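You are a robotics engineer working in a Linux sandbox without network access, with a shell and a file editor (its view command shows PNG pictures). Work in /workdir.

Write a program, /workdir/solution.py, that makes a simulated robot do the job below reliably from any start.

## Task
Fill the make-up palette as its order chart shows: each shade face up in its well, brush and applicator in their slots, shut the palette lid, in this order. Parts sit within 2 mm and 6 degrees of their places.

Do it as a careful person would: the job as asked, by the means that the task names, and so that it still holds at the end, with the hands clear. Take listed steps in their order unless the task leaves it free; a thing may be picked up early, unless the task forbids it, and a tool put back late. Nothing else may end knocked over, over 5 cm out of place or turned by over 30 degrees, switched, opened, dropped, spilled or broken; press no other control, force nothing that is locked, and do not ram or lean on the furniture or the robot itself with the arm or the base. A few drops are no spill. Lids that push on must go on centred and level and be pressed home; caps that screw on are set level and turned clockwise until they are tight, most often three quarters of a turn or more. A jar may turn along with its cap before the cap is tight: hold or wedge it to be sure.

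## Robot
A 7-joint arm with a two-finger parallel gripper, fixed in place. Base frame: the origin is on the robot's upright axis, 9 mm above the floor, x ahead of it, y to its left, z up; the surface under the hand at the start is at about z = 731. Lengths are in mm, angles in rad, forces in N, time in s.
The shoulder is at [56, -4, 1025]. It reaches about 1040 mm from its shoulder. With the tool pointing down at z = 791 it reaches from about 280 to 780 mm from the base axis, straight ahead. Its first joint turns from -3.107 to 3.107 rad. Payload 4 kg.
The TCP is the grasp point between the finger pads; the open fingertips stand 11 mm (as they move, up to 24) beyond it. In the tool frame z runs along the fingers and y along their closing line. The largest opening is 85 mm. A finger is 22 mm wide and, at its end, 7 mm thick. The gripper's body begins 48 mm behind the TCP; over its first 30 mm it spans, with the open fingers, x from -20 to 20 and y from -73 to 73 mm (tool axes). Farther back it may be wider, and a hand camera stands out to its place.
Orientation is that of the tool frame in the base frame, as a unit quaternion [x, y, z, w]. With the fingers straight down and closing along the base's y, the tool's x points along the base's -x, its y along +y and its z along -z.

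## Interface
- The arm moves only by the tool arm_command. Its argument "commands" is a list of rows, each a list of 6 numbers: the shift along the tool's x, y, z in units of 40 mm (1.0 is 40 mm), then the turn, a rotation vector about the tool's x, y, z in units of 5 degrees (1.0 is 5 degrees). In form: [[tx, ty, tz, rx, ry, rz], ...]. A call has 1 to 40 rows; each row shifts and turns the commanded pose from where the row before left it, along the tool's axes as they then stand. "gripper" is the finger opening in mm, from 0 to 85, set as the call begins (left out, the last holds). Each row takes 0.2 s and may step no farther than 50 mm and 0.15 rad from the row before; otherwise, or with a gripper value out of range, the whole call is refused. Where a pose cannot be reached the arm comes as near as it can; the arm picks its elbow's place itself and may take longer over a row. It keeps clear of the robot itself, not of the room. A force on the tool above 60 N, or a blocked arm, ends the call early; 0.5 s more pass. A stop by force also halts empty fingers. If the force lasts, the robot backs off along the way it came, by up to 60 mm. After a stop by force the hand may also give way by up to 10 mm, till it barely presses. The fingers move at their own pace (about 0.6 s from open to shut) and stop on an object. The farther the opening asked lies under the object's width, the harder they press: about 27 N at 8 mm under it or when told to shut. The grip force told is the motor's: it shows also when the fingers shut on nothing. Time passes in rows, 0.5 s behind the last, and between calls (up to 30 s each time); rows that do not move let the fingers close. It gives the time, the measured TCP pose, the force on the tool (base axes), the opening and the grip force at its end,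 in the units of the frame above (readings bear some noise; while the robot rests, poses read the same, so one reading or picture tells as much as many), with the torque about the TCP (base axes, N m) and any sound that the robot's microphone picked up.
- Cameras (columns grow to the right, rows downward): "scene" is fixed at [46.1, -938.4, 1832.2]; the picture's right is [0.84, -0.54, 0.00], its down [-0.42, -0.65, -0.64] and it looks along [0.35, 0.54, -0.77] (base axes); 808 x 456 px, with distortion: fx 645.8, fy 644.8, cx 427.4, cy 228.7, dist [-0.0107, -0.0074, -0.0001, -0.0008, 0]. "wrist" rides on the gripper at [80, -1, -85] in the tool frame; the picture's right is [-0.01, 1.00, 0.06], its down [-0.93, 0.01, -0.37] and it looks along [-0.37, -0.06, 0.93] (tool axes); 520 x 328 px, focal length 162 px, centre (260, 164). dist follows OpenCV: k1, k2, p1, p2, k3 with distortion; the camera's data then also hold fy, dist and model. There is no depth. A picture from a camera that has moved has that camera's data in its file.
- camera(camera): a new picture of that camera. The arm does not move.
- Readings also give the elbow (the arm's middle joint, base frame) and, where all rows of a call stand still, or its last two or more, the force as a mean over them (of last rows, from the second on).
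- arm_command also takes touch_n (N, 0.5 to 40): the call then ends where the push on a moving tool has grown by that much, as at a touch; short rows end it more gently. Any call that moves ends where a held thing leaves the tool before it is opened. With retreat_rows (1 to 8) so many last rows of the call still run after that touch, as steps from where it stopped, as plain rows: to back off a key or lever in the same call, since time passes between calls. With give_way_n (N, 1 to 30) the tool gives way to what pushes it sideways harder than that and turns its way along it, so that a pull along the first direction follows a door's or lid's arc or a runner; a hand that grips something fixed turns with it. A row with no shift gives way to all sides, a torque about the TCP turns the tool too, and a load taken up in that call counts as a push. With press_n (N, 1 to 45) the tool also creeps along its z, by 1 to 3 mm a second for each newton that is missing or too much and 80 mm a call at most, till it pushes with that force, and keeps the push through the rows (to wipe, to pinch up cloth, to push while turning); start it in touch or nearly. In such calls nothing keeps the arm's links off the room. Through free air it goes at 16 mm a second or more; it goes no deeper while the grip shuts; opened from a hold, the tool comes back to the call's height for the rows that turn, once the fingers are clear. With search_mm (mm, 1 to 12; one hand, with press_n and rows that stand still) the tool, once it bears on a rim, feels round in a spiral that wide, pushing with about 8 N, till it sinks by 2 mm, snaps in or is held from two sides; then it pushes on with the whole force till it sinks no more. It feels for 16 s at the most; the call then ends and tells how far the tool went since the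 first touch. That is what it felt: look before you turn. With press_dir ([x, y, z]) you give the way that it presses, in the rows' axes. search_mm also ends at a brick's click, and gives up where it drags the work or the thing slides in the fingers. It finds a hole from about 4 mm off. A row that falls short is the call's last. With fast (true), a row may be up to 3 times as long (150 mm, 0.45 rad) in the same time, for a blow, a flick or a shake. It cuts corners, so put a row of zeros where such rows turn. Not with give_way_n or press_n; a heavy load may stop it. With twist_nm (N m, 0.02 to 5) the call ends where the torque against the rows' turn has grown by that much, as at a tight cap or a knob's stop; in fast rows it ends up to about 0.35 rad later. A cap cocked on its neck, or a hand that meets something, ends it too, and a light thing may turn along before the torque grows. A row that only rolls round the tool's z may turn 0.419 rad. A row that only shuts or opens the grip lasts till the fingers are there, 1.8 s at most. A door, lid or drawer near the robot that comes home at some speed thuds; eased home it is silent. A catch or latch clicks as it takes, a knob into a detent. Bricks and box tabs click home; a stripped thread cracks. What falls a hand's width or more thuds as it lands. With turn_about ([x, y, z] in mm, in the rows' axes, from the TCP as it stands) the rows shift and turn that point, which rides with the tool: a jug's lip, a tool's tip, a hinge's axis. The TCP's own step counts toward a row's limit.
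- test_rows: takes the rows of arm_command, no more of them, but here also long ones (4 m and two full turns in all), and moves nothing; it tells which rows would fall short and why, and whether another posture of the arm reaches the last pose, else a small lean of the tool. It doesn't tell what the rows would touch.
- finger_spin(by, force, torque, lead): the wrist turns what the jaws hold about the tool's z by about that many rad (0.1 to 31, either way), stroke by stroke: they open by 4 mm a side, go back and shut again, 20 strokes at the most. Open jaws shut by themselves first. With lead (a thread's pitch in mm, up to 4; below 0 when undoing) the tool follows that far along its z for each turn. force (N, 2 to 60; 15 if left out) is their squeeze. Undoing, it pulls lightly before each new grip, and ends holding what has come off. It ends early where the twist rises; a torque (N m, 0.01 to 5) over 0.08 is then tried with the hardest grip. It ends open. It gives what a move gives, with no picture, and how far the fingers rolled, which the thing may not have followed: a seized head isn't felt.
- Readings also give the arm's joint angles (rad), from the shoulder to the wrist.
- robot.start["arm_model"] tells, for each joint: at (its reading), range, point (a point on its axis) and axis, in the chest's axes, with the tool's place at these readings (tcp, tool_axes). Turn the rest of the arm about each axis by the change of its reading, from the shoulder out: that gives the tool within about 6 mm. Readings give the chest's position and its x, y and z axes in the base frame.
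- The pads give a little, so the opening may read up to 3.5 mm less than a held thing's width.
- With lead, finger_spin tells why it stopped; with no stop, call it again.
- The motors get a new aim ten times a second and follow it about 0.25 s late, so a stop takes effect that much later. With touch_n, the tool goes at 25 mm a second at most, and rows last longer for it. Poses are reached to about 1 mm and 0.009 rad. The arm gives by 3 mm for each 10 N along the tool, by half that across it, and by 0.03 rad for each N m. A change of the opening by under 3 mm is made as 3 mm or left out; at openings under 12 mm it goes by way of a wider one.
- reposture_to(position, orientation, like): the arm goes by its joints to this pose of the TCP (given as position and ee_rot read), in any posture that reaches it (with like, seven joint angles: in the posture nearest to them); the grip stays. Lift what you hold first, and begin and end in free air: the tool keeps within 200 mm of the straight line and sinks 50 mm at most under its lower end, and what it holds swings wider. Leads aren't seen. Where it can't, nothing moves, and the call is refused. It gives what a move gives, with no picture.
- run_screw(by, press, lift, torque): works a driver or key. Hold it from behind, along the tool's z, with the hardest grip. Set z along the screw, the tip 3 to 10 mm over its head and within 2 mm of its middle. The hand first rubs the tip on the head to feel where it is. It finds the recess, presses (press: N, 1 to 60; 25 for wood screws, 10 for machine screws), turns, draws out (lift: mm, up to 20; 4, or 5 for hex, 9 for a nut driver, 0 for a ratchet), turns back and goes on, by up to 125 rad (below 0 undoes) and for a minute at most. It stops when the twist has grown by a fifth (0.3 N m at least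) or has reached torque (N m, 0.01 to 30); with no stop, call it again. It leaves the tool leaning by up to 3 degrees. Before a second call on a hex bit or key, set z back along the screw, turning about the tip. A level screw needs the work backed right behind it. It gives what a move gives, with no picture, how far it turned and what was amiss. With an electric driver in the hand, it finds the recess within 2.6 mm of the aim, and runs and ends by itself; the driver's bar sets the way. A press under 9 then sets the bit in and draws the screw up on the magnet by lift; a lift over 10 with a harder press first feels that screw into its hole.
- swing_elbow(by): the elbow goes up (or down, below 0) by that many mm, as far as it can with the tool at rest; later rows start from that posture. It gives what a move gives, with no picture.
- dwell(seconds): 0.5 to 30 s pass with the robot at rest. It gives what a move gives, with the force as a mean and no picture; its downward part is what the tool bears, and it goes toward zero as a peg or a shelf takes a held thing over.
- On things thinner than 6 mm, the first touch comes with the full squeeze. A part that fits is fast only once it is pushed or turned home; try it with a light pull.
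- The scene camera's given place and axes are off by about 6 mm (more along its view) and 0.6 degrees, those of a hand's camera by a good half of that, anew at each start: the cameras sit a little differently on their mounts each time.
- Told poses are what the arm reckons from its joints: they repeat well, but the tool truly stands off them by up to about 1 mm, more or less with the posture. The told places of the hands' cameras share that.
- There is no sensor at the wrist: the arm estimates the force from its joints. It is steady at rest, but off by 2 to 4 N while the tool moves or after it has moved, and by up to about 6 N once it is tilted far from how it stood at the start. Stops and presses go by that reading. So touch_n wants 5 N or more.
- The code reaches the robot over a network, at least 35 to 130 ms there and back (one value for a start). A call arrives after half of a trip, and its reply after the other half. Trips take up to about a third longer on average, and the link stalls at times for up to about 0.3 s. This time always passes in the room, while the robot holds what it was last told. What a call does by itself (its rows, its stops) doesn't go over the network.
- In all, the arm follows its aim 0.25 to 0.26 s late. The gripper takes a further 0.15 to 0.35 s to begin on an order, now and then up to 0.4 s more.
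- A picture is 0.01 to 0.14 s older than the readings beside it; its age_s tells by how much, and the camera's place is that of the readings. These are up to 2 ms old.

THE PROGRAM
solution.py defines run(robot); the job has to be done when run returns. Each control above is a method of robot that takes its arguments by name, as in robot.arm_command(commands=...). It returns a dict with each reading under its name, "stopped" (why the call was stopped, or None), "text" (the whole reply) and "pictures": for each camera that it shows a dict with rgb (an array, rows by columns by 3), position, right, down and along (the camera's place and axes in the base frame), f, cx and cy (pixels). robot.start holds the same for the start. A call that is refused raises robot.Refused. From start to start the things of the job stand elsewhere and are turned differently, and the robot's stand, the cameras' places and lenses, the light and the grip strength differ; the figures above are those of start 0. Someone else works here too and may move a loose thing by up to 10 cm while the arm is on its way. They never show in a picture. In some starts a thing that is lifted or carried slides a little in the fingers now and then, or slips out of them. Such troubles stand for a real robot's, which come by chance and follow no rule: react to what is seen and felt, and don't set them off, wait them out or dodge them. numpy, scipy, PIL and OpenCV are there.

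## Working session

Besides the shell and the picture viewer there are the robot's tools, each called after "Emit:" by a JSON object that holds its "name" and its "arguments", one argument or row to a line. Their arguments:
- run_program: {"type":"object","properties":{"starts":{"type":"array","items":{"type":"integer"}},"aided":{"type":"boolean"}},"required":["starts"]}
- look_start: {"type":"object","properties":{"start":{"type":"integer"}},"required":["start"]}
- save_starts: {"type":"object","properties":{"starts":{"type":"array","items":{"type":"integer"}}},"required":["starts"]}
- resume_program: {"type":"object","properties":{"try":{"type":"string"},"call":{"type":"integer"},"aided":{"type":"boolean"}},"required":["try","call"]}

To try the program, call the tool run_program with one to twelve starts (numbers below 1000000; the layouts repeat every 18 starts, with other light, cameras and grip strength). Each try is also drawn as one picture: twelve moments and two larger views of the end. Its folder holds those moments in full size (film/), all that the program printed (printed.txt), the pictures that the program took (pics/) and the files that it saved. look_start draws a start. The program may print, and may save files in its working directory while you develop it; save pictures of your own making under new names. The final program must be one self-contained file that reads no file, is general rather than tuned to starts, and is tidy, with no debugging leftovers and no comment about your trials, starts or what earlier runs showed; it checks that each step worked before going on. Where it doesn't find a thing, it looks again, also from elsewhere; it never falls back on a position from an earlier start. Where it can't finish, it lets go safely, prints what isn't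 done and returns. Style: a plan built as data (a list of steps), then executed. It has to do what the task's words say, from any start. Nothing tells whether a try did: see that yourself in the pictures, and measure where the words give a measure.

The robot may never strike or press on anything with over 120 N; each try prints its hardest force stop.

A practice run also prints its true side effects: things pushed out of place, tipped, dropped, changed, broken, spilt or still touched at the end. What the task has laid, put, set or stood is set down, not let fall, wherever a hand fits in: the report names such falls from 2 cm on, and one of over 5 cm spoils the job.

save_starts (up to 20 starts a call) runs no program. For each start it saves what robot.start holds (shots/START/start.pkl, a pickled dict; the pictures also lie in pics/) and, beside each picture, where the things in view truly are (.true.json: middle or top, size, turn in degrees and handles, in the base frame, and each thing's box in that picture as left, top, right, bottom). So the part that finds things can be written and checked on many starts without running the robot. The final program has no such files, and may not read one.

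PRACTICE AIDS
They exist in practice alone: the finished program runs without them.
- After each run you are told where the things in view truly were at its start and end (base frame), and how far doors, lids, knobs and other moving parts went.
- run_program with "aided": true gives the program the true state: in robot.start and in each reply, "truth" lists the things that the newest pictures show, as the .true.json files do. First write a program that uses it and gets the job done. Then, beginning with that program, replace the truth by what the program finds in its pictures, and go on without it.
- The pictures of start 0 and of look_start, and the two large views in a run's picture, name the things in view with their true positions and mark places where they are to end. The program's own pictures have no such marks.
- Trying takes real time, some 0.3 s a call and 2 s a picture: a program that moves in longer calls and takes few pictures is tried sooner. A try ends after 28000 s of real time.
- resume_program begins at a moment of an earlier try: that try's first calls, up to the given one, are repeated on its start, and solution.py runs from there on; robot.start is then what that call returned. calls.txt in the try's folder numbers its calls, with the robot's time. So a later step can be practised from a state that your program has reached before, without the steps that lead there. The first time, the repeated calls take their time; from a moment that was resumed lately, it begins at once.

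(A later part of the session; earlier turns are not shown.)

```bash
cd /workdir/dev && ls && cat final.sh && cat build.sh && wc -l p[0-9]*.py && awk 'length>100 && !/^ *note\(/ {print FILENAME":"FNR": "$0}' p[0-9]*.py
```

```text
bak20
base.py
build.sh
cal_008_start13.pkl
cal_008_start17.pkl
cal_008_start2.pkl
cal_008_start4.pkl
cal_008_start7.pkl
cal_009_start10.pkl
cal_009_start11.pkl
cal_009_start12.pkl
cal_009_start8.pkl
cal_009_start9.pkl
cal_010_start0.pkl
cal_010_start1.pkl
cal_010_start14.pkl
cal_011_start15.pkl
cal_011_start16.pkl
cal_011_start3.pkl
cal_011_start5.pkl
cal_011_start6.pkl
cols.pkl
data.py
devlog.py
final.sh
ins.py
log.sh
p0_head.py
p1_view.py
p2_find.py
p3_chart.py
p4_room.py
p5_arm.py
p6_plan.py
p7_job.py
pic.py
st.py
t1.py
t10.py
t11.py
t12.py
t13.py
t14.py
t15.py
t16.py
t2.py
t20.py
t21.py
t22.py
t23.pkl
t23.py
t24.py
t25.py
t26.py
t27.py
t3.py
t4.py
t5.py
t5b.py
t6.py
t7.py
t8.py
t9.py
util.py
x_collect.py
cd /workdir/dev; cat p[0-9]*.py | grep -v '^ *note(' > ../solution.py; python -m py_compile ../solution.py
cd /workdir/dev; cat p[0-9]*.py devlog.py > ../solution.py; echo "ONLY = ${1:-None}" >> ../solution.py; python -m py_compile ../solution.py
  188 p0_head.py
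  280 p1_view.py
  224 p2_find.py
   71 p3_chart.py
   80 p4_room.py
  118 p5_arm.py
  140 p6_plan.py
  617 p7_job.py
 1718 total
p1_view.py:42:         return place + rays * ((point - place) @ normal) / np.minimum(rays @ normal, -1e-3)[..., None]
p1_view.py:189:         """The point `out` from the hinge and `over` the lid's inner side, with the lid at `angle`."""
p1_view.py:256:         edges = [palette_edges(view, palette, empty, span, 1.5 if span < 3 else 5) for view in views]
p2_find.py:93:                 for i, j, _ in pad + np.rint(turned(points + out * normals, yaw) / cell).astype(int)]
p2_find.py:110:     points, normals = (values[np.abs(points[:, 0] - HANDLE_END) > 4] for values in (points, normals))
p2_find.py:137:     pans = [(*pan, kind) for kind in ("round", "oblong") for pan in find_pans(lab, cell, kind, 0.55)]
p2_find.py:201:                             span, 1.0, 0.7) for view, image, outline in zip(views, images, outlines)]
p2_find.py:221:     inner, edge, outer = (view.colours(part.point(points + k * normals, scale)) for k in (-0.8, 0, 0.8))
p4_room.py:49:         high = np.bincount(things[..., int(self.LOW / self.CELL):].ravel(), minlength=things.max() + 1)
p4_room.py:50:         self.distance = (ndimage.distance_transform_edt((things == 0) | (high[things] < 8)) - 1) * self.CELL
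p6_plan.py:98:         tips = pose(floor + (shift + 9 * tilt) * heading(yaw) + 11 * abs(np.sin(tilt)) * UP, yaw, tilt)
p6_plan.py:100:         grasp = Grasp(behind_tips(tips, across + spare), across, across + spare, wrap(twist), square)
p6_plan.py:108:     queue = [(cost + extra, need, grasp) for cost, grasp in options for need, extra in ((12, 0), (5, 4))]
p6_plan.py:125:                 tips = spot + 11 * (tilt > 0) * turned([np.cos(tilt), 0, np.sin(tilt)], bearing + yaw)
p7_job.py:109:         self.palette, _, _ = fit_palette(self.close_views, felt, range(len(WELLS)), (4, 2.5, 1.5), 10)
p7_job.py:219:         others = [other for other in self.parts if other is not part and other.well not in self.filled]
p7_job.py:286:             caught = close(height, width - 3.5 - WELL_DEPTH * (self.palette.case_gap(part.centre) < 0))
p7_job.py:344:         rim, height, depth = self.palette.centre[2], self.palette.size(part.kind)[2], WELL_DEPTH * scale
p7_job.py:355:             arm.go(pose(at_height(place, high - 7), arm.aim[3] + self.palette.yaw - arm.at[3]), step=4.0)
p7_job.py:365:         """Sink to `low`. Where the part is held up, feel round for the well, and aim better next time."""
p7_job.py:376:                 arm.go(pose(at_height(middle[:3] + nudge, max(low, before - 1.8)), middle[3]), step=0.8)
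p7_job.py:407:             doubt = (3, 3, 0.05, 0.1, 0.002, 0.002) if kind == "tool" else (3, 3, 2, 0.1, 0.15, 0.15)
p7_job.py:411:             unlike = np.linalg.norm(self.order[well] - shade(np.median(colours, axis=1)), axis=-1).max()
p7_job.py:413:             there = agree > 0.3 and unlike < 12 and np.linalg.norm((seen.centre - seat.centre)[:2]) < 4
p7_job.py:432:                     arm.move(shifted(arm.aim, (self.palette.table - arm.aim[2]) * UP), step=4.0, touch_n=6)
```

```bash
cd /workdir/dev && cat p0*.py p1*.py p2*.py
```

```text
"""Fill a make-up palette as its order chart shows, then shut its lid.

The hand camera surveys the table, is calibrated on the palette and reads the chart. The order
becomes a list of steps, and each step checks its own outcome. Lengths are in mm, angles in rad.
A pose is [x, y, z, yaw, tilt, roll]; with all angles zero the fingers point down and the camera
is on the robot's side of the hand.
"""
import itertools
from contextlib import suppress
from dataclasses import dataclass, field, replace
from functools import cached_property, lru_cache

import cv2
import numpy as np
from scipy import ndimage
from scipy.optimize import least_squares
from scipy.spatial import Delaunay, cKDTree
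from scipy.spatial.transform import Rotation

DEG = np.pi / 180
UP = np.array([0.0, 0.0, 1.0])
FINGERS_DOWN = np.diag([-1.0, 1.0, -1.0])
SEEN_BOXES = 10                         # so many boxes of the hand can show in its camera
ARM_GIVE = 0.3                          # along the tool, for each newton
TABLE_GUESS = 740.0                     # only for the first look; the height is then measured
BARE = np.array([62.5, 0.0, 0.0])       # Lab colour of the table in a balanced picture

# The product's proportions at scale 1; its real scale is measured. In the palette's own axes the
# first runs from the front edge to the hinge, the second to the left.
CASE_HALF = (60.0, 95.0)
CASE_TOP = 15.0
HINGE = 61.5
JIG_RIM = 16.0
LID_LENGTH, LID_THICKNESS, LID_STOP = 122.0, 8.0, 125 * DEG
CLASP = (125.5, 5.0)                    # out from the hinge, and over the lid's inner side
WELL_DEPTH, WELL_PLAY = 4.6, 0.6
PART_SIZE = {"round": (28.0, 28.0, 8.0), "oblong": (46.0, 34.0, 8.0), "tool": (48.0, 10.0, 6.0)}
PAN_RIM, FACE_DROP = 1.0, 0.5
HANDLE_MIDDLE, HANDLE_END, TIP_MIDDLE = (-7.0, 0.0, 0.0), 10.0, (18.5, 0.0, 0.0)
CHART_HALF_WIDTH, CHART_TOP = 125.0, 100.0
WELLS = ([("oblong", a, -63.5) for a in (27.0, -27.0)]
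         + [("round", a, b) for b in (47.0, -23.0, 12.0) for a in (35.0, 0.0, -35.0)]
         + [("tool", a, 77.3) for a in (27.0, -27.0)])


class Trouble(Exception):
    """A step did not work out."""


# ------------------------------------------------------------------------------------ geometry

def wrap(angle, period=2 * np.pi):
    return (angle + period / 2) % period - period / 2


def heading(yaw):
    return np.array([np.cos(yaw), np.sin(yaw), 0.0])


def turned(points, yaw):
    """Points turned about the upright axis."""
    c, s = np.cos(yaw), np.sin(yaw)
    return np.asarray(points, float) @ np.array([[c, s, 0], [-s, c, 0], [0, 0, 1]])


def at_height(point, z):
    return np.array([point[0], point[1], z], float)


def pose(point, yaw=0.0, tilt=0.0, roll=0.0):
    return np.array([point[0], point[1], point[2], yaw, tilt, roll], float)


def shifted(p, shift):
    return np.r_[p[:3] + shift, p[3:]]


def tool_axes(p):
    """The tool's axes, as columns, for one pose or many."""
    angles = np.asarray(p)[..., 3:] * [1, -1, 1]
    return Rotation.from_euler("ZYX", angles).as_matrix() @ FINGERS_DOWN


def line_through(poses, step, turn):
    """Poses on the straight lines through the given ones, at most `step` and `turn` apart."""
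    path = [np.array(poses[:1])]
    for a, b in zip(poses[:-1], poses[1:]):
        count = max(np.linalg.norm(b[:3] - a[:3]) / step, np.abs(b[3:] - a[3:]).sum() / turn)
        path.append(np.linspace(a, b, int(np.ceil(count)) + 1)[1:])
    return np.vstack(path)


def box_gap(points, low, high):
    """Distance of points from a box; below zero inside it."""
    beyond = np.maximum(np.subtract(low, points), np.subtract(points, high))
    return np.linalg.norm(beyond.clip(0), axis=-1) + beyond.max(-1).clip(max=0)


def circle_outline(radius, count=32):
    """Points and outward normals of a level circle."""
    normals = np.array([heading(a) for a in np.arange(count) * 2 * np.pi / count])
    return radius * normals, normals


def box_outline(half_length, half_width, corner=2.0, spacing=2.5):
    """Points and outward normals of a level rectangle, without its corners."""
    points, normals = [], []
    for side in range(4):
        out, half = (half_length, half_width) if side % 2 == 0 else (half_width, half_length)
        normal, along = heading(side * np.pi / 2), heading((side + 1) * np.pi / 2)
        count = max(3, int(2 * (half - corner) / spacing) + 1)
        for t in np.linspace(corner - half, half - corner, count):
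            points.append(out * normal + t * along)
            normals.append(normal)
    return np.array(points), np.array(normals)


def part_outline(kind, grow=0.0):
    length, width, _ = PART_SIZE[kind]
    if kind == "round":
        return circle_outline(width / 2 + grow)
    return box_outline(length / 2 + grow, width / 2 + grow)


def disc(radius):
    size = 2 * int(round(radius)) + 1
    return cv2.getStructuringElement(cv2.MORPH_ELLIPSE, (size, size))


class Grid:
    """A level raster in the base frame: rows along x, columns along y."""

    def __init__(self, low, high, cell):
        self.low, self.cell = np.array(low[:2], float), cell
        xs, ys = (np.arange(low[i], high[i], cell) for i in (0, 1))
        self.xy = np.stack(np.meshgrid(xs, ys, indexing="ij"), -1)
        self.shape = self.xy.shape[:2]

    def points(self, z):
        return np.dstack([self.xy, np.full(self.shape, z)])

    def index(self, points):
        ij = np.rint((points[..., :2] - self.low) / self.cell).astype(int)
        return np.clip(ij[..., 0], 0, self.shape[0] - 1), np.clip(ij[..., 1], 0, self.shape[1] - 1)


# ---------------------------------------------------------------------------------------- hand

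def fingertip(opening):
    """How far the fingertips stand beyond the TCP."""
    return float(np.interp(opening, [0, 12, 30, 45, 60, 72, 85],
                           [23.8, 23.9, 23.2, 21.3, 18.5, 15.4, 10.8]))


def behind_tips(tips, opening):
    """The pose that puts the fingertips at the given one."""
    return shifted(tips, -fingertip(opening) * tool_axes(tips)[:, 2])


def hand_boxes(opening):
    """The hand as boxes (low corner, high corner) in the tool frame, from the fingers back."""
    tip, gap = fingertip(opening), opening / 2
    finger = [(11, 7, tip - 19, tip), (11, 13, tip - 38, tip - 19),
              (14, 22, tip - 46, tip - 36), (20, 31, tip - 68, tip - 43)]
    boxes = []
    for half, thick, back, front in finger:
        boxes.append(((-half, gap, back), (half, gap + thick, front)))
        boxes.append(((-half, -gap - thick, back), (half, -gap, front)))
    knuckle = max(64.0, gap + 31)
    return boxes + [((-20, -knuckle, -95), (20, knuckle, -50)),
                    ((-38, -38, -140), (38, 38, -80)),
                    ((-58, -20, -130), (-38, 20, -78)),
                    ((62, -20, -120), (105, 20, -73)),
                    ((38, -48, -170), (82, 48, -120)),
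                    ((-42, -42, -300), (42, 42, -140))]


@lru_cache(maxsize=None)
def hand_points(opening, laden):
    """Points on the hand's surface, and on that of the largest part if it is `laden`."""
    tip = fingertip(opening)
    load = [((-28, -opening / 2, tip - 5), (28, opening / 2, tip + 6))] if laden else []
    points = []
    for low, high in hand_boxes(opening) + load:
        ticks = [np.linspace(a, b, int((b - a) / 14) + 2) for a, b in zip(low, high)]
        box = np.array(list(itertools.product(*ticks)))
        points.append(box[np.any((box == low) | (box == high), axis=1)])
    return np.vstack(points)


# -------------------------------------------------------------------------------------- vision

@dataclass
class Lens:
    """What is learnt about the hand camera: the error of its mount (a shift and a turn in its
    own axes) and the tint that it gives the bare table."""
    mount: np.ndarray = field(default_factory=lambda: np.zeros(6))
    tint: np.ndarray = field(default_factory=lambda: np.zeros(3))


class View:
    """A picture of the hand camera, with the pose and the opening at which it was taken."""

    def __init__(self, picture, tool, opening, lens):
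        self.rgb = np.asarray(picture["rgb"], np.float32)
        self.told_place = np.array(picture["position"], float)
        self.told_axes = np.array([picture[k] for k in ("right", "down", "along")], float).T
        self.focal = picture["f"]
        self.centre = np.array([picture["cx"], picture["cy"]]) - 0.5
        self.tool, self.opening, self.lens = tool, opening, lens
        self.masks = {}

    def camera(self, mount=None):
        mount = self.lens.mount if mount is None else mount
        return (self.told_place + self.told_axes @ mount[:3],
                self.told_axes @ cv2.Rodrigues(mount[3:])[0])

    @property
    def place(self):
        return self.camera()[0]

    def project(self, points, mount=None):
        place, axes = self.camera(mount)
        local = (points - place) @ axes
        return self.centre + self.focal * local[..., :2] / np.maximum(local[..., 2:], 1e-2)

    def on_plane(self, pixels, point, normal=UP):
        place, axes = self.camera()
        rays = (pixels - self.centre) / self.focal @ axes[:, :2].T + axes[:, 2]
        return place + rays * ((point - place) @ normal) / np.minimum(rays @ normal, -1e-3)[..., None]

    def open_pixels(self, margin):
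        """1 where the hand, grown by `margin`, does not cover the picture."""
        if margin not in self.masks:
            mask = np.zeros(self.rgb.shape[:2], np.float32)
            mask[1:-1, 1:-1] = 1
            axes = tool_axes(self.tool)
            for low, high in hand_boxes(self.opening)[:SEEN_BOXES]:
                limits = zip(np.subtract(low, margin), np.add(high, margin))
                corners = np.array(list(itertools.product(*limits))) @ axes.T + self.tool[:3]
                pixels = np.clip(self.project(corners), -4000, 4000)
                cv2.fillConvexPoly(mask, cv2.convexHull(np.rint(pixels).astype(np.int32)), 0)
            self.masks[margin] = mask
        return self.masks[margin]

    def sees(self, points, margin=4.0):
        return sample(self.open_pixels(margin), self.project(points)) > 0.99

    def colours(self, points):
        return sample(self.lab, self.project(points))

    @cached_property
    def coarse(self):
        """Logarithms of the colours at a quarter of the size, and where they may show the table."""
        logs = np.log(cv2.blur(self.rgb, (5, 5))[2::4, 2::4] + 2)
        rows, columns = np.indices(logs.shape[:2]) * 4 + 2
        spots = self.on_plane(np.dstack([columns, rows]), TABLE_GUESS * UP)
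        span = np.linalg.norm(spots[..., :2], axis=-1)
        return logs, (span > 280) & (span < 1000) & (self.open_pixels(4.0)[2::4, 2::4] > 0)

    @cached_property
    def lab(self):
        """Lab colours as they would be in even light on a neutral grey table."""
        logs, usable = self.coarse
        plain = usable & (np.linalg.norm(tints(logs) - self.lens.tint, axis=-1) < 0.06)
        level = np.percentile(logs[plain if plain.sum() > 50 else usable].mean(1), 60)
        table = np.float32(self.lens.tint + np.full(logs.shape, level))
        for sigma in (20, 10, 5):
            excess = logs - table
            plain = np.float32(usable & (np.linalg.norm(tints(excess), axis=-1) < 0.04)
                               & (np.abs(excess.mean(-1)) < 0.25))
            table += (cv2.GaussianBlur(excess * plain[..., None], (0, 0), sigma)
                      / (cv2.GaussianBlur(plain, (0, 0), sigma)[..., None] + 0.05))
        table = np.exp(cv2.resize(table, self.rgb.shape[1::-1]))
        return cv2.cvtColor(np.clip(0.6 * self.rgb / table, 0, 1), cv2.COLOR_RGB2Lab)


def tints(logs):
    return logs - logs.mean(-1, keepdims=True)


def table_tint(views):
    """The commonest tint among the brighter pixels."""
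    logs = np.vstack([view.coarse[0][view.coarse[1]] for view in views])
    spread = tints(logs[logs.sum(1) > np.percentile(logs.sum(1), 30)])
    tint = np.median(spread, axis=0)
    for _ in range(4):
        distance = np.linalg.norm(spread - tint, axis=1)
        tint = spread[distance <= np.percentile(distance, 60)].mean(0)
    return tint


def sample(image, pixels):
    """The image's values at any array of pixels; zero outside the image."""
    flat = np.clip(np.float32(pixels).reshape(-1, 2), -9, 9999)
    rows = np.resize(flat, (len(flat) // 256 + 1, 256, 2))
    values = cv2.remap(image, rows, None, cv2.INTER_LINEAR).reshape(-1, *image.shape[2:])
    return values[:len(flat)].reshape(pixels.shape[:-1] + image.shape[2:])


def find_edges(view, image, points, normals, span, least, margin=1.5):
    """Look along each outline normal, `span` pixels each way, for the steepest rise of `image`.
    Gives the indices of the points that have one, its pixels and the normals in the picture."""
    pixels = view.project(points)
    along = view.project(points + 0.3 * np.cross(UP, normals)) - pixels
    across = along[:, ::-1] * [1, -1]
    across /= np.maximum(np.linalg.norm(across, axis=1, keepdims=True), 1e-9)
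    across *= np.sign(np.sum(across * (view.project(points + 0.3 * normals) - pixels), 1))[:, None]
    steps = np.arange(-span - 1.5, span + 1.51, 0.25)
    lines = pixels[:, None] + steps[:, None] * across[:, None]
    seen = sample(view.open_pixels(margin), lines).min(1) > 0.99
    slope = 4 * ndimage.gaussian_filter1d(sample(image, lines), 2.2, axis=1, order=1)[:, 5:-5]
    best = slope.argmax(1)
    found = np.flatnonzero(seen & (best > 0) & (best < slope.shape[1] - 1) & (slope.max(1) > least))
    before, peak, after = (slope[found, best[found] + k] for k in (-1, 0, 1))
    offset = steps[5 + best[found]] + 0.125 * (before - after) / (before - 2 * peak + after - 1e-9)
    return found, pixels[found] + offset[:, None] * across[found], across[found]


def mosaic(views, points):
    """The colours that most views show at these points, and how many views show them."""
    seen = np.array([view.sees(points) for view in views])
    layers = np.sort(np.where(seen[..., None], [view.colours(points) for view in views], np.inf), 0)
    count = seen.sum(0)
    middle = [np.take_along_axis(layers, k[None, ..., None], 0)[0]
              for k in (np.maximum(count - 1, 0) // 2, count // 2)]
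    return np.float32(np.where(count[..., None] > 0, sum(middle) / 2, BARE)), count


# ------------------------------------------------------------------------------------- palette

@dataclass
class Palette:
    centre: np.ndarray      # middle of the case's top face
    yaw: float              # direction from the front edge to the hinge
    scale: float

    @property
    def table(self):
        return self.centre[2] - CASE_TOP * self.scale

    def point(self, local):
        return self.centre + self.scale * turned(local, self.yaw)

    def local(self, points):
        return turned(points - self.centre, -self.yaw) / self.scale

    def size(self, kind):
        return self.scale * np.array(PART_SIZE[kind])

    def seat(self, well):
        """The middle of the top face of the part that sits in this well."""
< truncated lines 353-398 >
        if score[spot] > best[0]:
            centre = at_height(grid.xy[spot], TABLE_GUESS + CASE_TOP)
            facing = yaw if heading(yaw) @ centre > 0 else wrap(yaw + np.pi)
            best = (score[spot], Palette(centre, facing, scale))
    return best[1], best[0]


def palette_edges(view, palette, empty, span, margin=1.5):
    """Edges of the case and of its empty wells: their points in the palette, pixels and normals."""
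    light = np.log(view.lab[..., 0] + 10)
    points, normals = box_outline(*CASE_HALF, corner=8.0, spacing=3.0)
    far = np.sum((palette.local(view.place) - points) * normals, 1) < 0
    outlines = [(points[far], normals[far], -light - 0.02 * view.lab[..., 1], 0.04)]
    if len(empty):
        rims = [part_outline(WELLS[i][0], WELL_PLAY) for i in empty]
        outlines.append((np.vstack([p + [*WELLS[i][1:], 0] for i, (p, _) in zip(empty, rims)]),
                         np.vstack([n for _, n in rims]), light, 0.02))
    edges = []
    for points, normals, image, least in outlines:
        found, pixels, across = find_edges(view, image, palette.point(points),
                                           turned(normals, palette.yaw), span, least, margin)
        edges.append((points[found], pixels, across))
    return [np.vstack(column) for column in zip(*edges)]


def fit_palette(views, palette, empty, spans, free):
    """Fit the first `free` of: x, y, yaw, scale, the camera's mount and the height, to the edges.
    Gives the palette, the share of the edges that agree with it, and their number."""
    mount = views[0].lens.mount
    state = np.r_[palette.centre[:2], palette.yaw, palette.scale, mount, palette.centre[2]]
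    doubt = np.array([30, 30, 0.3, 0.1, 5, 5, 8, 0.01, 0.01, 0.01, 20])[:free]
    prior = np.r_[state[:4], np.zeros(6), state[10]][:free]

    def unpack(values):
        full = np.r_[values, state[free:]]
        return Palette(full[[0, 1, 10]], full[2], full[3]), full[4:10]

    def misses(values, edges):
        guess, guess_mount = unpack(values)
        return np.concatenate(
            [np.sum((view.project(guess.point(local), guess_mount) - pixels) * across, 1)
             for view, (local, pixels, across) in zip(views, edges)]
            + [0.3 * (values - prior) / doubt])

    for span in spans:
        edges = [palette_edges(view, palette, empty, span, 1.5 if span < 3 else 5) for view in views]
        fit = least_squares(misses, state[:free], x_scale=doubt, loss="cauchy",
                            f_scale=0.2 * span, args=(edges,))
        state[:free] = fit.x
        palette, mount[:] = unpack(fit.x)
    agree = np.abs(fit.fun[:-free]) < 0.7
    return palette, agree.sum() / max(len(agree), 1), agree.sum()


def find_lid(views, palette, low, high):
    """The lid's angle between `low` and `high`, from the gold clasp on its edge, or None."""
    angles = np.arange(low, high, 0.5 * DEG)
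    middles = palette.on_lid(angles[:, None], CLASP[0], 0.0, CLASP[1])
    left = palette.scale * heading(palette.yaw + np.pi / 2)
    score = 0.0
    for view in views:
        across = np.cross(middles - view.place, left)
        across *= 9 / np.linalg.norm(across, axis=-1, keepdims=True)
        points = np.hstack([middles + np.outer([-13, -6, 0, 6, 13, -25, 25], left),
                            middles - across, middles + across])
        gold = view.colours(points)[..., 2]
        excess = np.sort(gold[:, :5], 1)[:, 1] - np.sort(gold[:, 5:], 1)[:, 2]
        score += np.clip(excess, 0, 15) * view.sees(points, 1.5).all(1)
    score = ndimage.gaussian_filter1d(score, 2.0)
    return min(angles[score.argmax()], LID_STOP) if score.max() > 12 else None


# --------------------------------------------------------------------------------------- parts

TOOL_RINGS = (-3.5, 0.0, 1.3, 2.6)      # where colours are read, out from a tool's outline


@dataclass(eq=False)
class Part:
    kind: str
    centre: np.ndarray      # middle of the top face
    yaw: float              # direction of the long side; for a tool, of its tip
    well: int = -1          # where the chart wants it; -1 for a spare
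    doubt: float = 0.0      # how badly its shape and colour match
    pitch: float = 0.0
    bank: float = 0.0

    def point(self, local, scale):
        axes = Rotation.from_euler("ZYX", [self.yaw, self.pitch, self.bank]).as_matrix()
        return self.centre + scale * np.asarray(local, float) @ axes.T

    def gap(self, points, scale):
        """Level distance of points from the part's outline."""
        local = turned(points - self.centre, -self.yaw)[..., :2]
        half = scale * np.array(PART_SIZE[self.kind][:2]) / 2
        if self.kind == "round":
            return np.linalg.norm(local, axis=-1) - half[0]
        return box_gap(local, -half, half)


def is_bare(lab, shadow=15):
    """Whether a colour is the table's, darker by `shadow` at the most."""
    return (np.hypot(lab[..., 1], lab[..., 2]) < 6.5) & (lab[..., 0] > BARE[0] - shadow)


def top_view(views, grid, palette):
    """The grid's points at the height of the loose parts' tops, and the colours there."""
    points = grid.points(palette.table + 7.5 * palette.scale)
    return points, mosaic(views, points)[0]


def shade(lab):
    """Colours in a space where distance tells shades apart and depends little on the light."""
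    rgb = cv2.cvtColor(np.float32(lab).reshape(1, -1, 3), cv2.COLOR_Lab2RGB).reshape(np.shape(lab))
    hue = tints(rgb)
    strength = np.hypot(np.linalg.norm(hue, axis=-1, keepdims=True), 0.13)
    return np.concatenate([0.3 * lab[..., :1], 25 * hue / strength], -1)


def unlikeness(lab, wanted, kind):
    """How far colours are from the wanted shades. For tools, a shadow is allowed for."""
    off = shade(lab) - wanted
    if kind == "tool":
        off[..., 0] -= np.clip(off[..., 0], -0.2 * wanted[..., 0], 0)
    return np.linalg.norm(off, axis=-1)


def colour_spots(kind):
    """Points at which to read the colours of a part's body and of its tip."""
    ring, _ = circle_outline(1.0, 6)
    if kind == "tool":
        return np.array([ring * [10, 1.5, 0] + HANDLE_MIDDLE, ring * 1.5 + TIP_MIDDLE])
    return np.array([ring * 4, ring * 7])


def colour_step(a, b):
    return cv2.transform(cv2.absdiff(a, b), np.array([[0.7, 1, 1]]))


def crispness(steps, unevenness):
    """Up to 1 where the colour steps all round an outline stand out against those within it."""
    clear = steps / (steps + 3 + np.mean(unevenness, axis=0))
    return clear.mean(0) - clear.std(0)


def peaks(scores, yaws, least, apart):
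    """Score, cell and direction of each peak in a stack of maps, one map for each direction."""
    best, turn = np.max(scores, axis=0), np.argmax(scores, axis=0)
    cells = np.argwhere((best > least) & (best >= cv2.dilate(best, disc(apart))))
    return [(best[i, j], (i, j), yaws[turn[i, j]]) for i, j in cells]


def find_pans(lab, cell, kind, least):
    """Patches of a pan's shape that are even inside and differ from all that surrounds them."""
    length, width, _ = PART_SIZE[kind]
    points, normals = (circle_outline(width / 2, 12) if kind == "round"
                       else box_outline(length / 2, width / 2, corner=4.5, spacing=9.0))
    pad = int(40 / cell)
    padded = cv2.copyMakeBorder(lab, *[pad] * 4, cv2.BORDER_REPLICATE)

    def colours(out, yaw):
        return [padded[i:i + lab.shape[0], j:j + lab.shape[1]]
                for i, j, _ in pad + np.rint(turned(points + out * normals, yaw) / cell).astype(int)]

    yaws, scores = np.arange(0, 1 if kind == "round" else 180, 10) * DEG, []
    for yaw in yaws:
        inner, outer = colours(-4.5, yaw), colours(1.5 + width / 9, yaw)
        scores.append(crispness(np.array([colour_step(a, b) for a, b in zip(inner, outer)]),
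                                [colour_step(a, lab) for a in inner]))
    return peaks(scores, yaws, least, 14 / cell)


def find_tools(lab, cell, shades, least):
    """Outlined bars with the given shades of handle and tip. A handle may be as light as the
    table, so a thin line of shadow also counts as an outline."""
    handle, tip = (np.clip((limit - unlikeness(lab, wanted, "tool")) / 4, 0, 1)
                   for wanted, limit in zip(shades, (9.5, 12)))
    length, width, _ = PART_SIZE["tool"]
    points, normals = box_outline(length / 2, width / 2, corner=3.5, spacing=6.5)
    points, normals = (values[np.abs(points[:, 0] - HANDLE_END) > 4] for values in (points, normals))
    cores = np.where(points[:, :1] > HANDLE_END, TIP_MIDDLE, HANDLE_MIDDLE)

    def read(image, cells, local, yaw):
        return sample(image, (cells + turned(local, yaw)[:, None, :2] / cell)[..., ::-1])

    yaws = np.arange(0, 360, 7.5) * DEG
    scores = np.zeros((len(yaws), *tip.shape), np.float32)
    for score, yaw in zip(scores, yaws):
        cells = np.argwhere(tip > least) - np.rint(turned(TIP_MIDDLE, yaw)[:2] / cell).astype(int)
        like = (read(handle, cells, [(-17, 0, 0), (3, 0, 0)], yaw).prod(0)
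                * read(tip, cells, [TIP_MIDDLE], yaw)[0])
        cells, like = cells[like > least], like[like > least]
        if len(cells):
            inner, *outer = (read(lab, cells, points + out * normals, yaw) for out in TOOL_RINGS)
            score[tuple(cells.T)] = like * crispness(
                np.max([colour_step(inner, ring) for ring in outer], axis=0),
                colour_step(inner, read(lab, cells, cores, yaw)))
    return peaks(scores, yaws, least, 14 / cell)


def find_parts(views, grid, palette, chart, order):
    """The loose and the seated parts within the grid."""
    points, lab = top_view(views, grid, palette)
    scale, cell = palette.scale, grid.cell / palette.scale
    bare = np.float32(is_bare(lab) | (palette.jig_gap(points) < 0))
    in_the_open = cv2.blur(bare, (int(110 / grid.cell),) * 2) > 0.45
    pans = [(*pan, kind) for kind in ("round", "oblong") for pan in find_pans(lab, cell, kind, 0.55)]
    tools = [(*tool, kind) for shades, (kind, _, _) in zip(order, WELLS) if kind == "tool"
             for tool in find_tools(lab, cell, shades, 0.3)]
    parts = []
    for score, spot, yaw, kind in sorted(pans, reverse=True) + sorted(tools, reverse=True):
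        part = Part(kind, points[spot], yaw)
        spots = part.point(colour_spots(kind), scale)
        under_tip = [other.kind for other in parts if other.gap(spots[1], scale).min() < 0]
        if (not in_the_open[spot] or chart.hides(part.centre) or "tool" in under_tip
                or any(other.gap(spots[0], scale).min() < 0 for other in parts)):
            continue
        colours = np.median(lab[grid.index(spots)], axis=1)
        unlike = unlikeness(colours, order, kind).max(1)
        unlike[[well[0] != kind for well in WELLS]] = np.inf
        around = bare[grid.index(part.point(part_outline(kind, 9.0)[0], scale))].mean()
        part.well = int(unlike.argmin()) if unlike.min() < 9 or kind == "tool" else -1
        part.doubt = ((9 if part.well < 0 else unlike.min()) + 20 * (1 - score)
                      + 6 * (1 - around + len(under_tip)))
        if part.doubt < (21 if kind == "tool" else 16):
            parts.append(part)
    eye = np.mean([view.place for view in views], axis=0)
    for part in parts:
        for _ in range(2):
            ray = part.centre - eye
            part.centre = eye + ray * (palette.part_top(part.kind, part.centre) - eye[2]) / ray[2]
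    # The gold hinge beside the dark jig can pass for a brush.
    return [part for part in parts if part.kind != "tool" or palette.hinge_gap(part.centre) > 12]


def fit_part(views, part, scale, doubt, spans=(5, 3, 2)):
    """Fit a pan's coloured face, or a tool's handle, to its edges. `doubt` says how far the part
    may be from the guess: along, across, up, and in yaw, pitch and bank.
    Gives the part and the share of its outline that agrees with it."""
    points, normals = part_outline(part.kind, -PAN_RIM)
    if part.kind == "tool":
        points, normals = box_outline(HANDLE_END - HANDLE_MIDDLE[0], 5.0, spacing=1.2)
        points += HANDLE_MIDDLE
    doubt = np.r_[doubt, 0.5]
    images, outlines = [], []
    for view in views:
        body = np.median(view.colours(part.point(colour_spots(part.kind)[0], scale)), axis=0)
        images.append(np.linalg.norm((view.lab - body) * np.float32([0.7, 1, 1]), axis=-1))
        # A dark handle's walls look like its top, so on the camera's side its foot is the edge.
        facing = turned(normals, part.yaw) * (view.place - part.point(points, scale))
        foot = (facing.sum(1) > 0) & (part.kind == "tool") & (body[0] < 40)
        outlines.append(points - np.outer(foot, UP) * PART_SIZE[part.kind][2])

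    def unpack(values):
        return replace(part, centre=part.centre + turned(values[:3], part.yaw),
                       yaw=part.yaw + values[3], pitch=values[4], bank=values[5])

    def misses(values, edges, usual):
        guess = unpack(values)
        pixels_off = np.concatenate(
            [np.sum((view.project(guess.point(outline[found] + values[6] * normals[found], scale))
                     - pixels) * across, 1)
             for view, outline, (found, pixels, across) in zip(views, outlines, edges)])
        softened = np.sign(pixels_off) * usual * np.sqrt(np.log1p((pixels_off / usual) ** 2))
        return np.r_[softened, 0.3 * values / doubt]

    values = np.zeros(7)
    for span in spans:
        guess = unpack(values)
        edges = [find_edges(view, image, guess.point(outline, scale), turned(normals, guess.yaw),
                            span, 1.0, 0.7) for view, image, outline in zip(views, images, outlines)]
        fit = least_squares(misses, values, x_scale=doubt, args=(edges, 0.2 * span))
        values = fit.x
    return unpack(values), np.sum(np.abs(fit.fun[:-7]) < 0.48) / (len(points) * len(views))


def slide_in_jaws(view, part, scale):
    """How far a held part sits along the jaws from where it is thought to be."""
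    length, width, height = PART_SIZE[part.kind]
    if part.kind == "tool":
        ends = ((0.5 - length / 2, 1 - height), (HANDLE_END, 0), (length / 2 - 0.5, -1))
        points = np.array([(x, y, z) for x, z in ends for y in np.linspace(-3, 3, 5)])
        normals = np.tile([1.0, 0, 0], (len(points), 1))
    else:
        (face, normals), (body, out) = part_outline(part.kind, -PAN_RIM), part_outline(part.kind)
        ends, near = np.abs(normals[:, 0]) > 0.6, out[:, 0] < -0.6
        points = np.vstack([face[ends] - FACE_DROP * UP, body[near] - height * UP])
        normals = np.vstack([normals[ends], out[near]])
    slides = np.arange(-9, 9, 0.1)
    points = points + slides[:, None, None] * [1, 0, 0]
    inner, edge, outer = (view.colours(part.point(points + k * normals, scale)) for k in (-0.8, 0, 0.8))
    steps = np.sum((outer - edge) * (edge - inner), -1).clip(0) ** 0.25
    score = ndimage.gaussian_filter1d(steps.mean(1), 3) * (1 - 0.04 * np.abs(slides))
    return scale * slides[score.argmax()]
```

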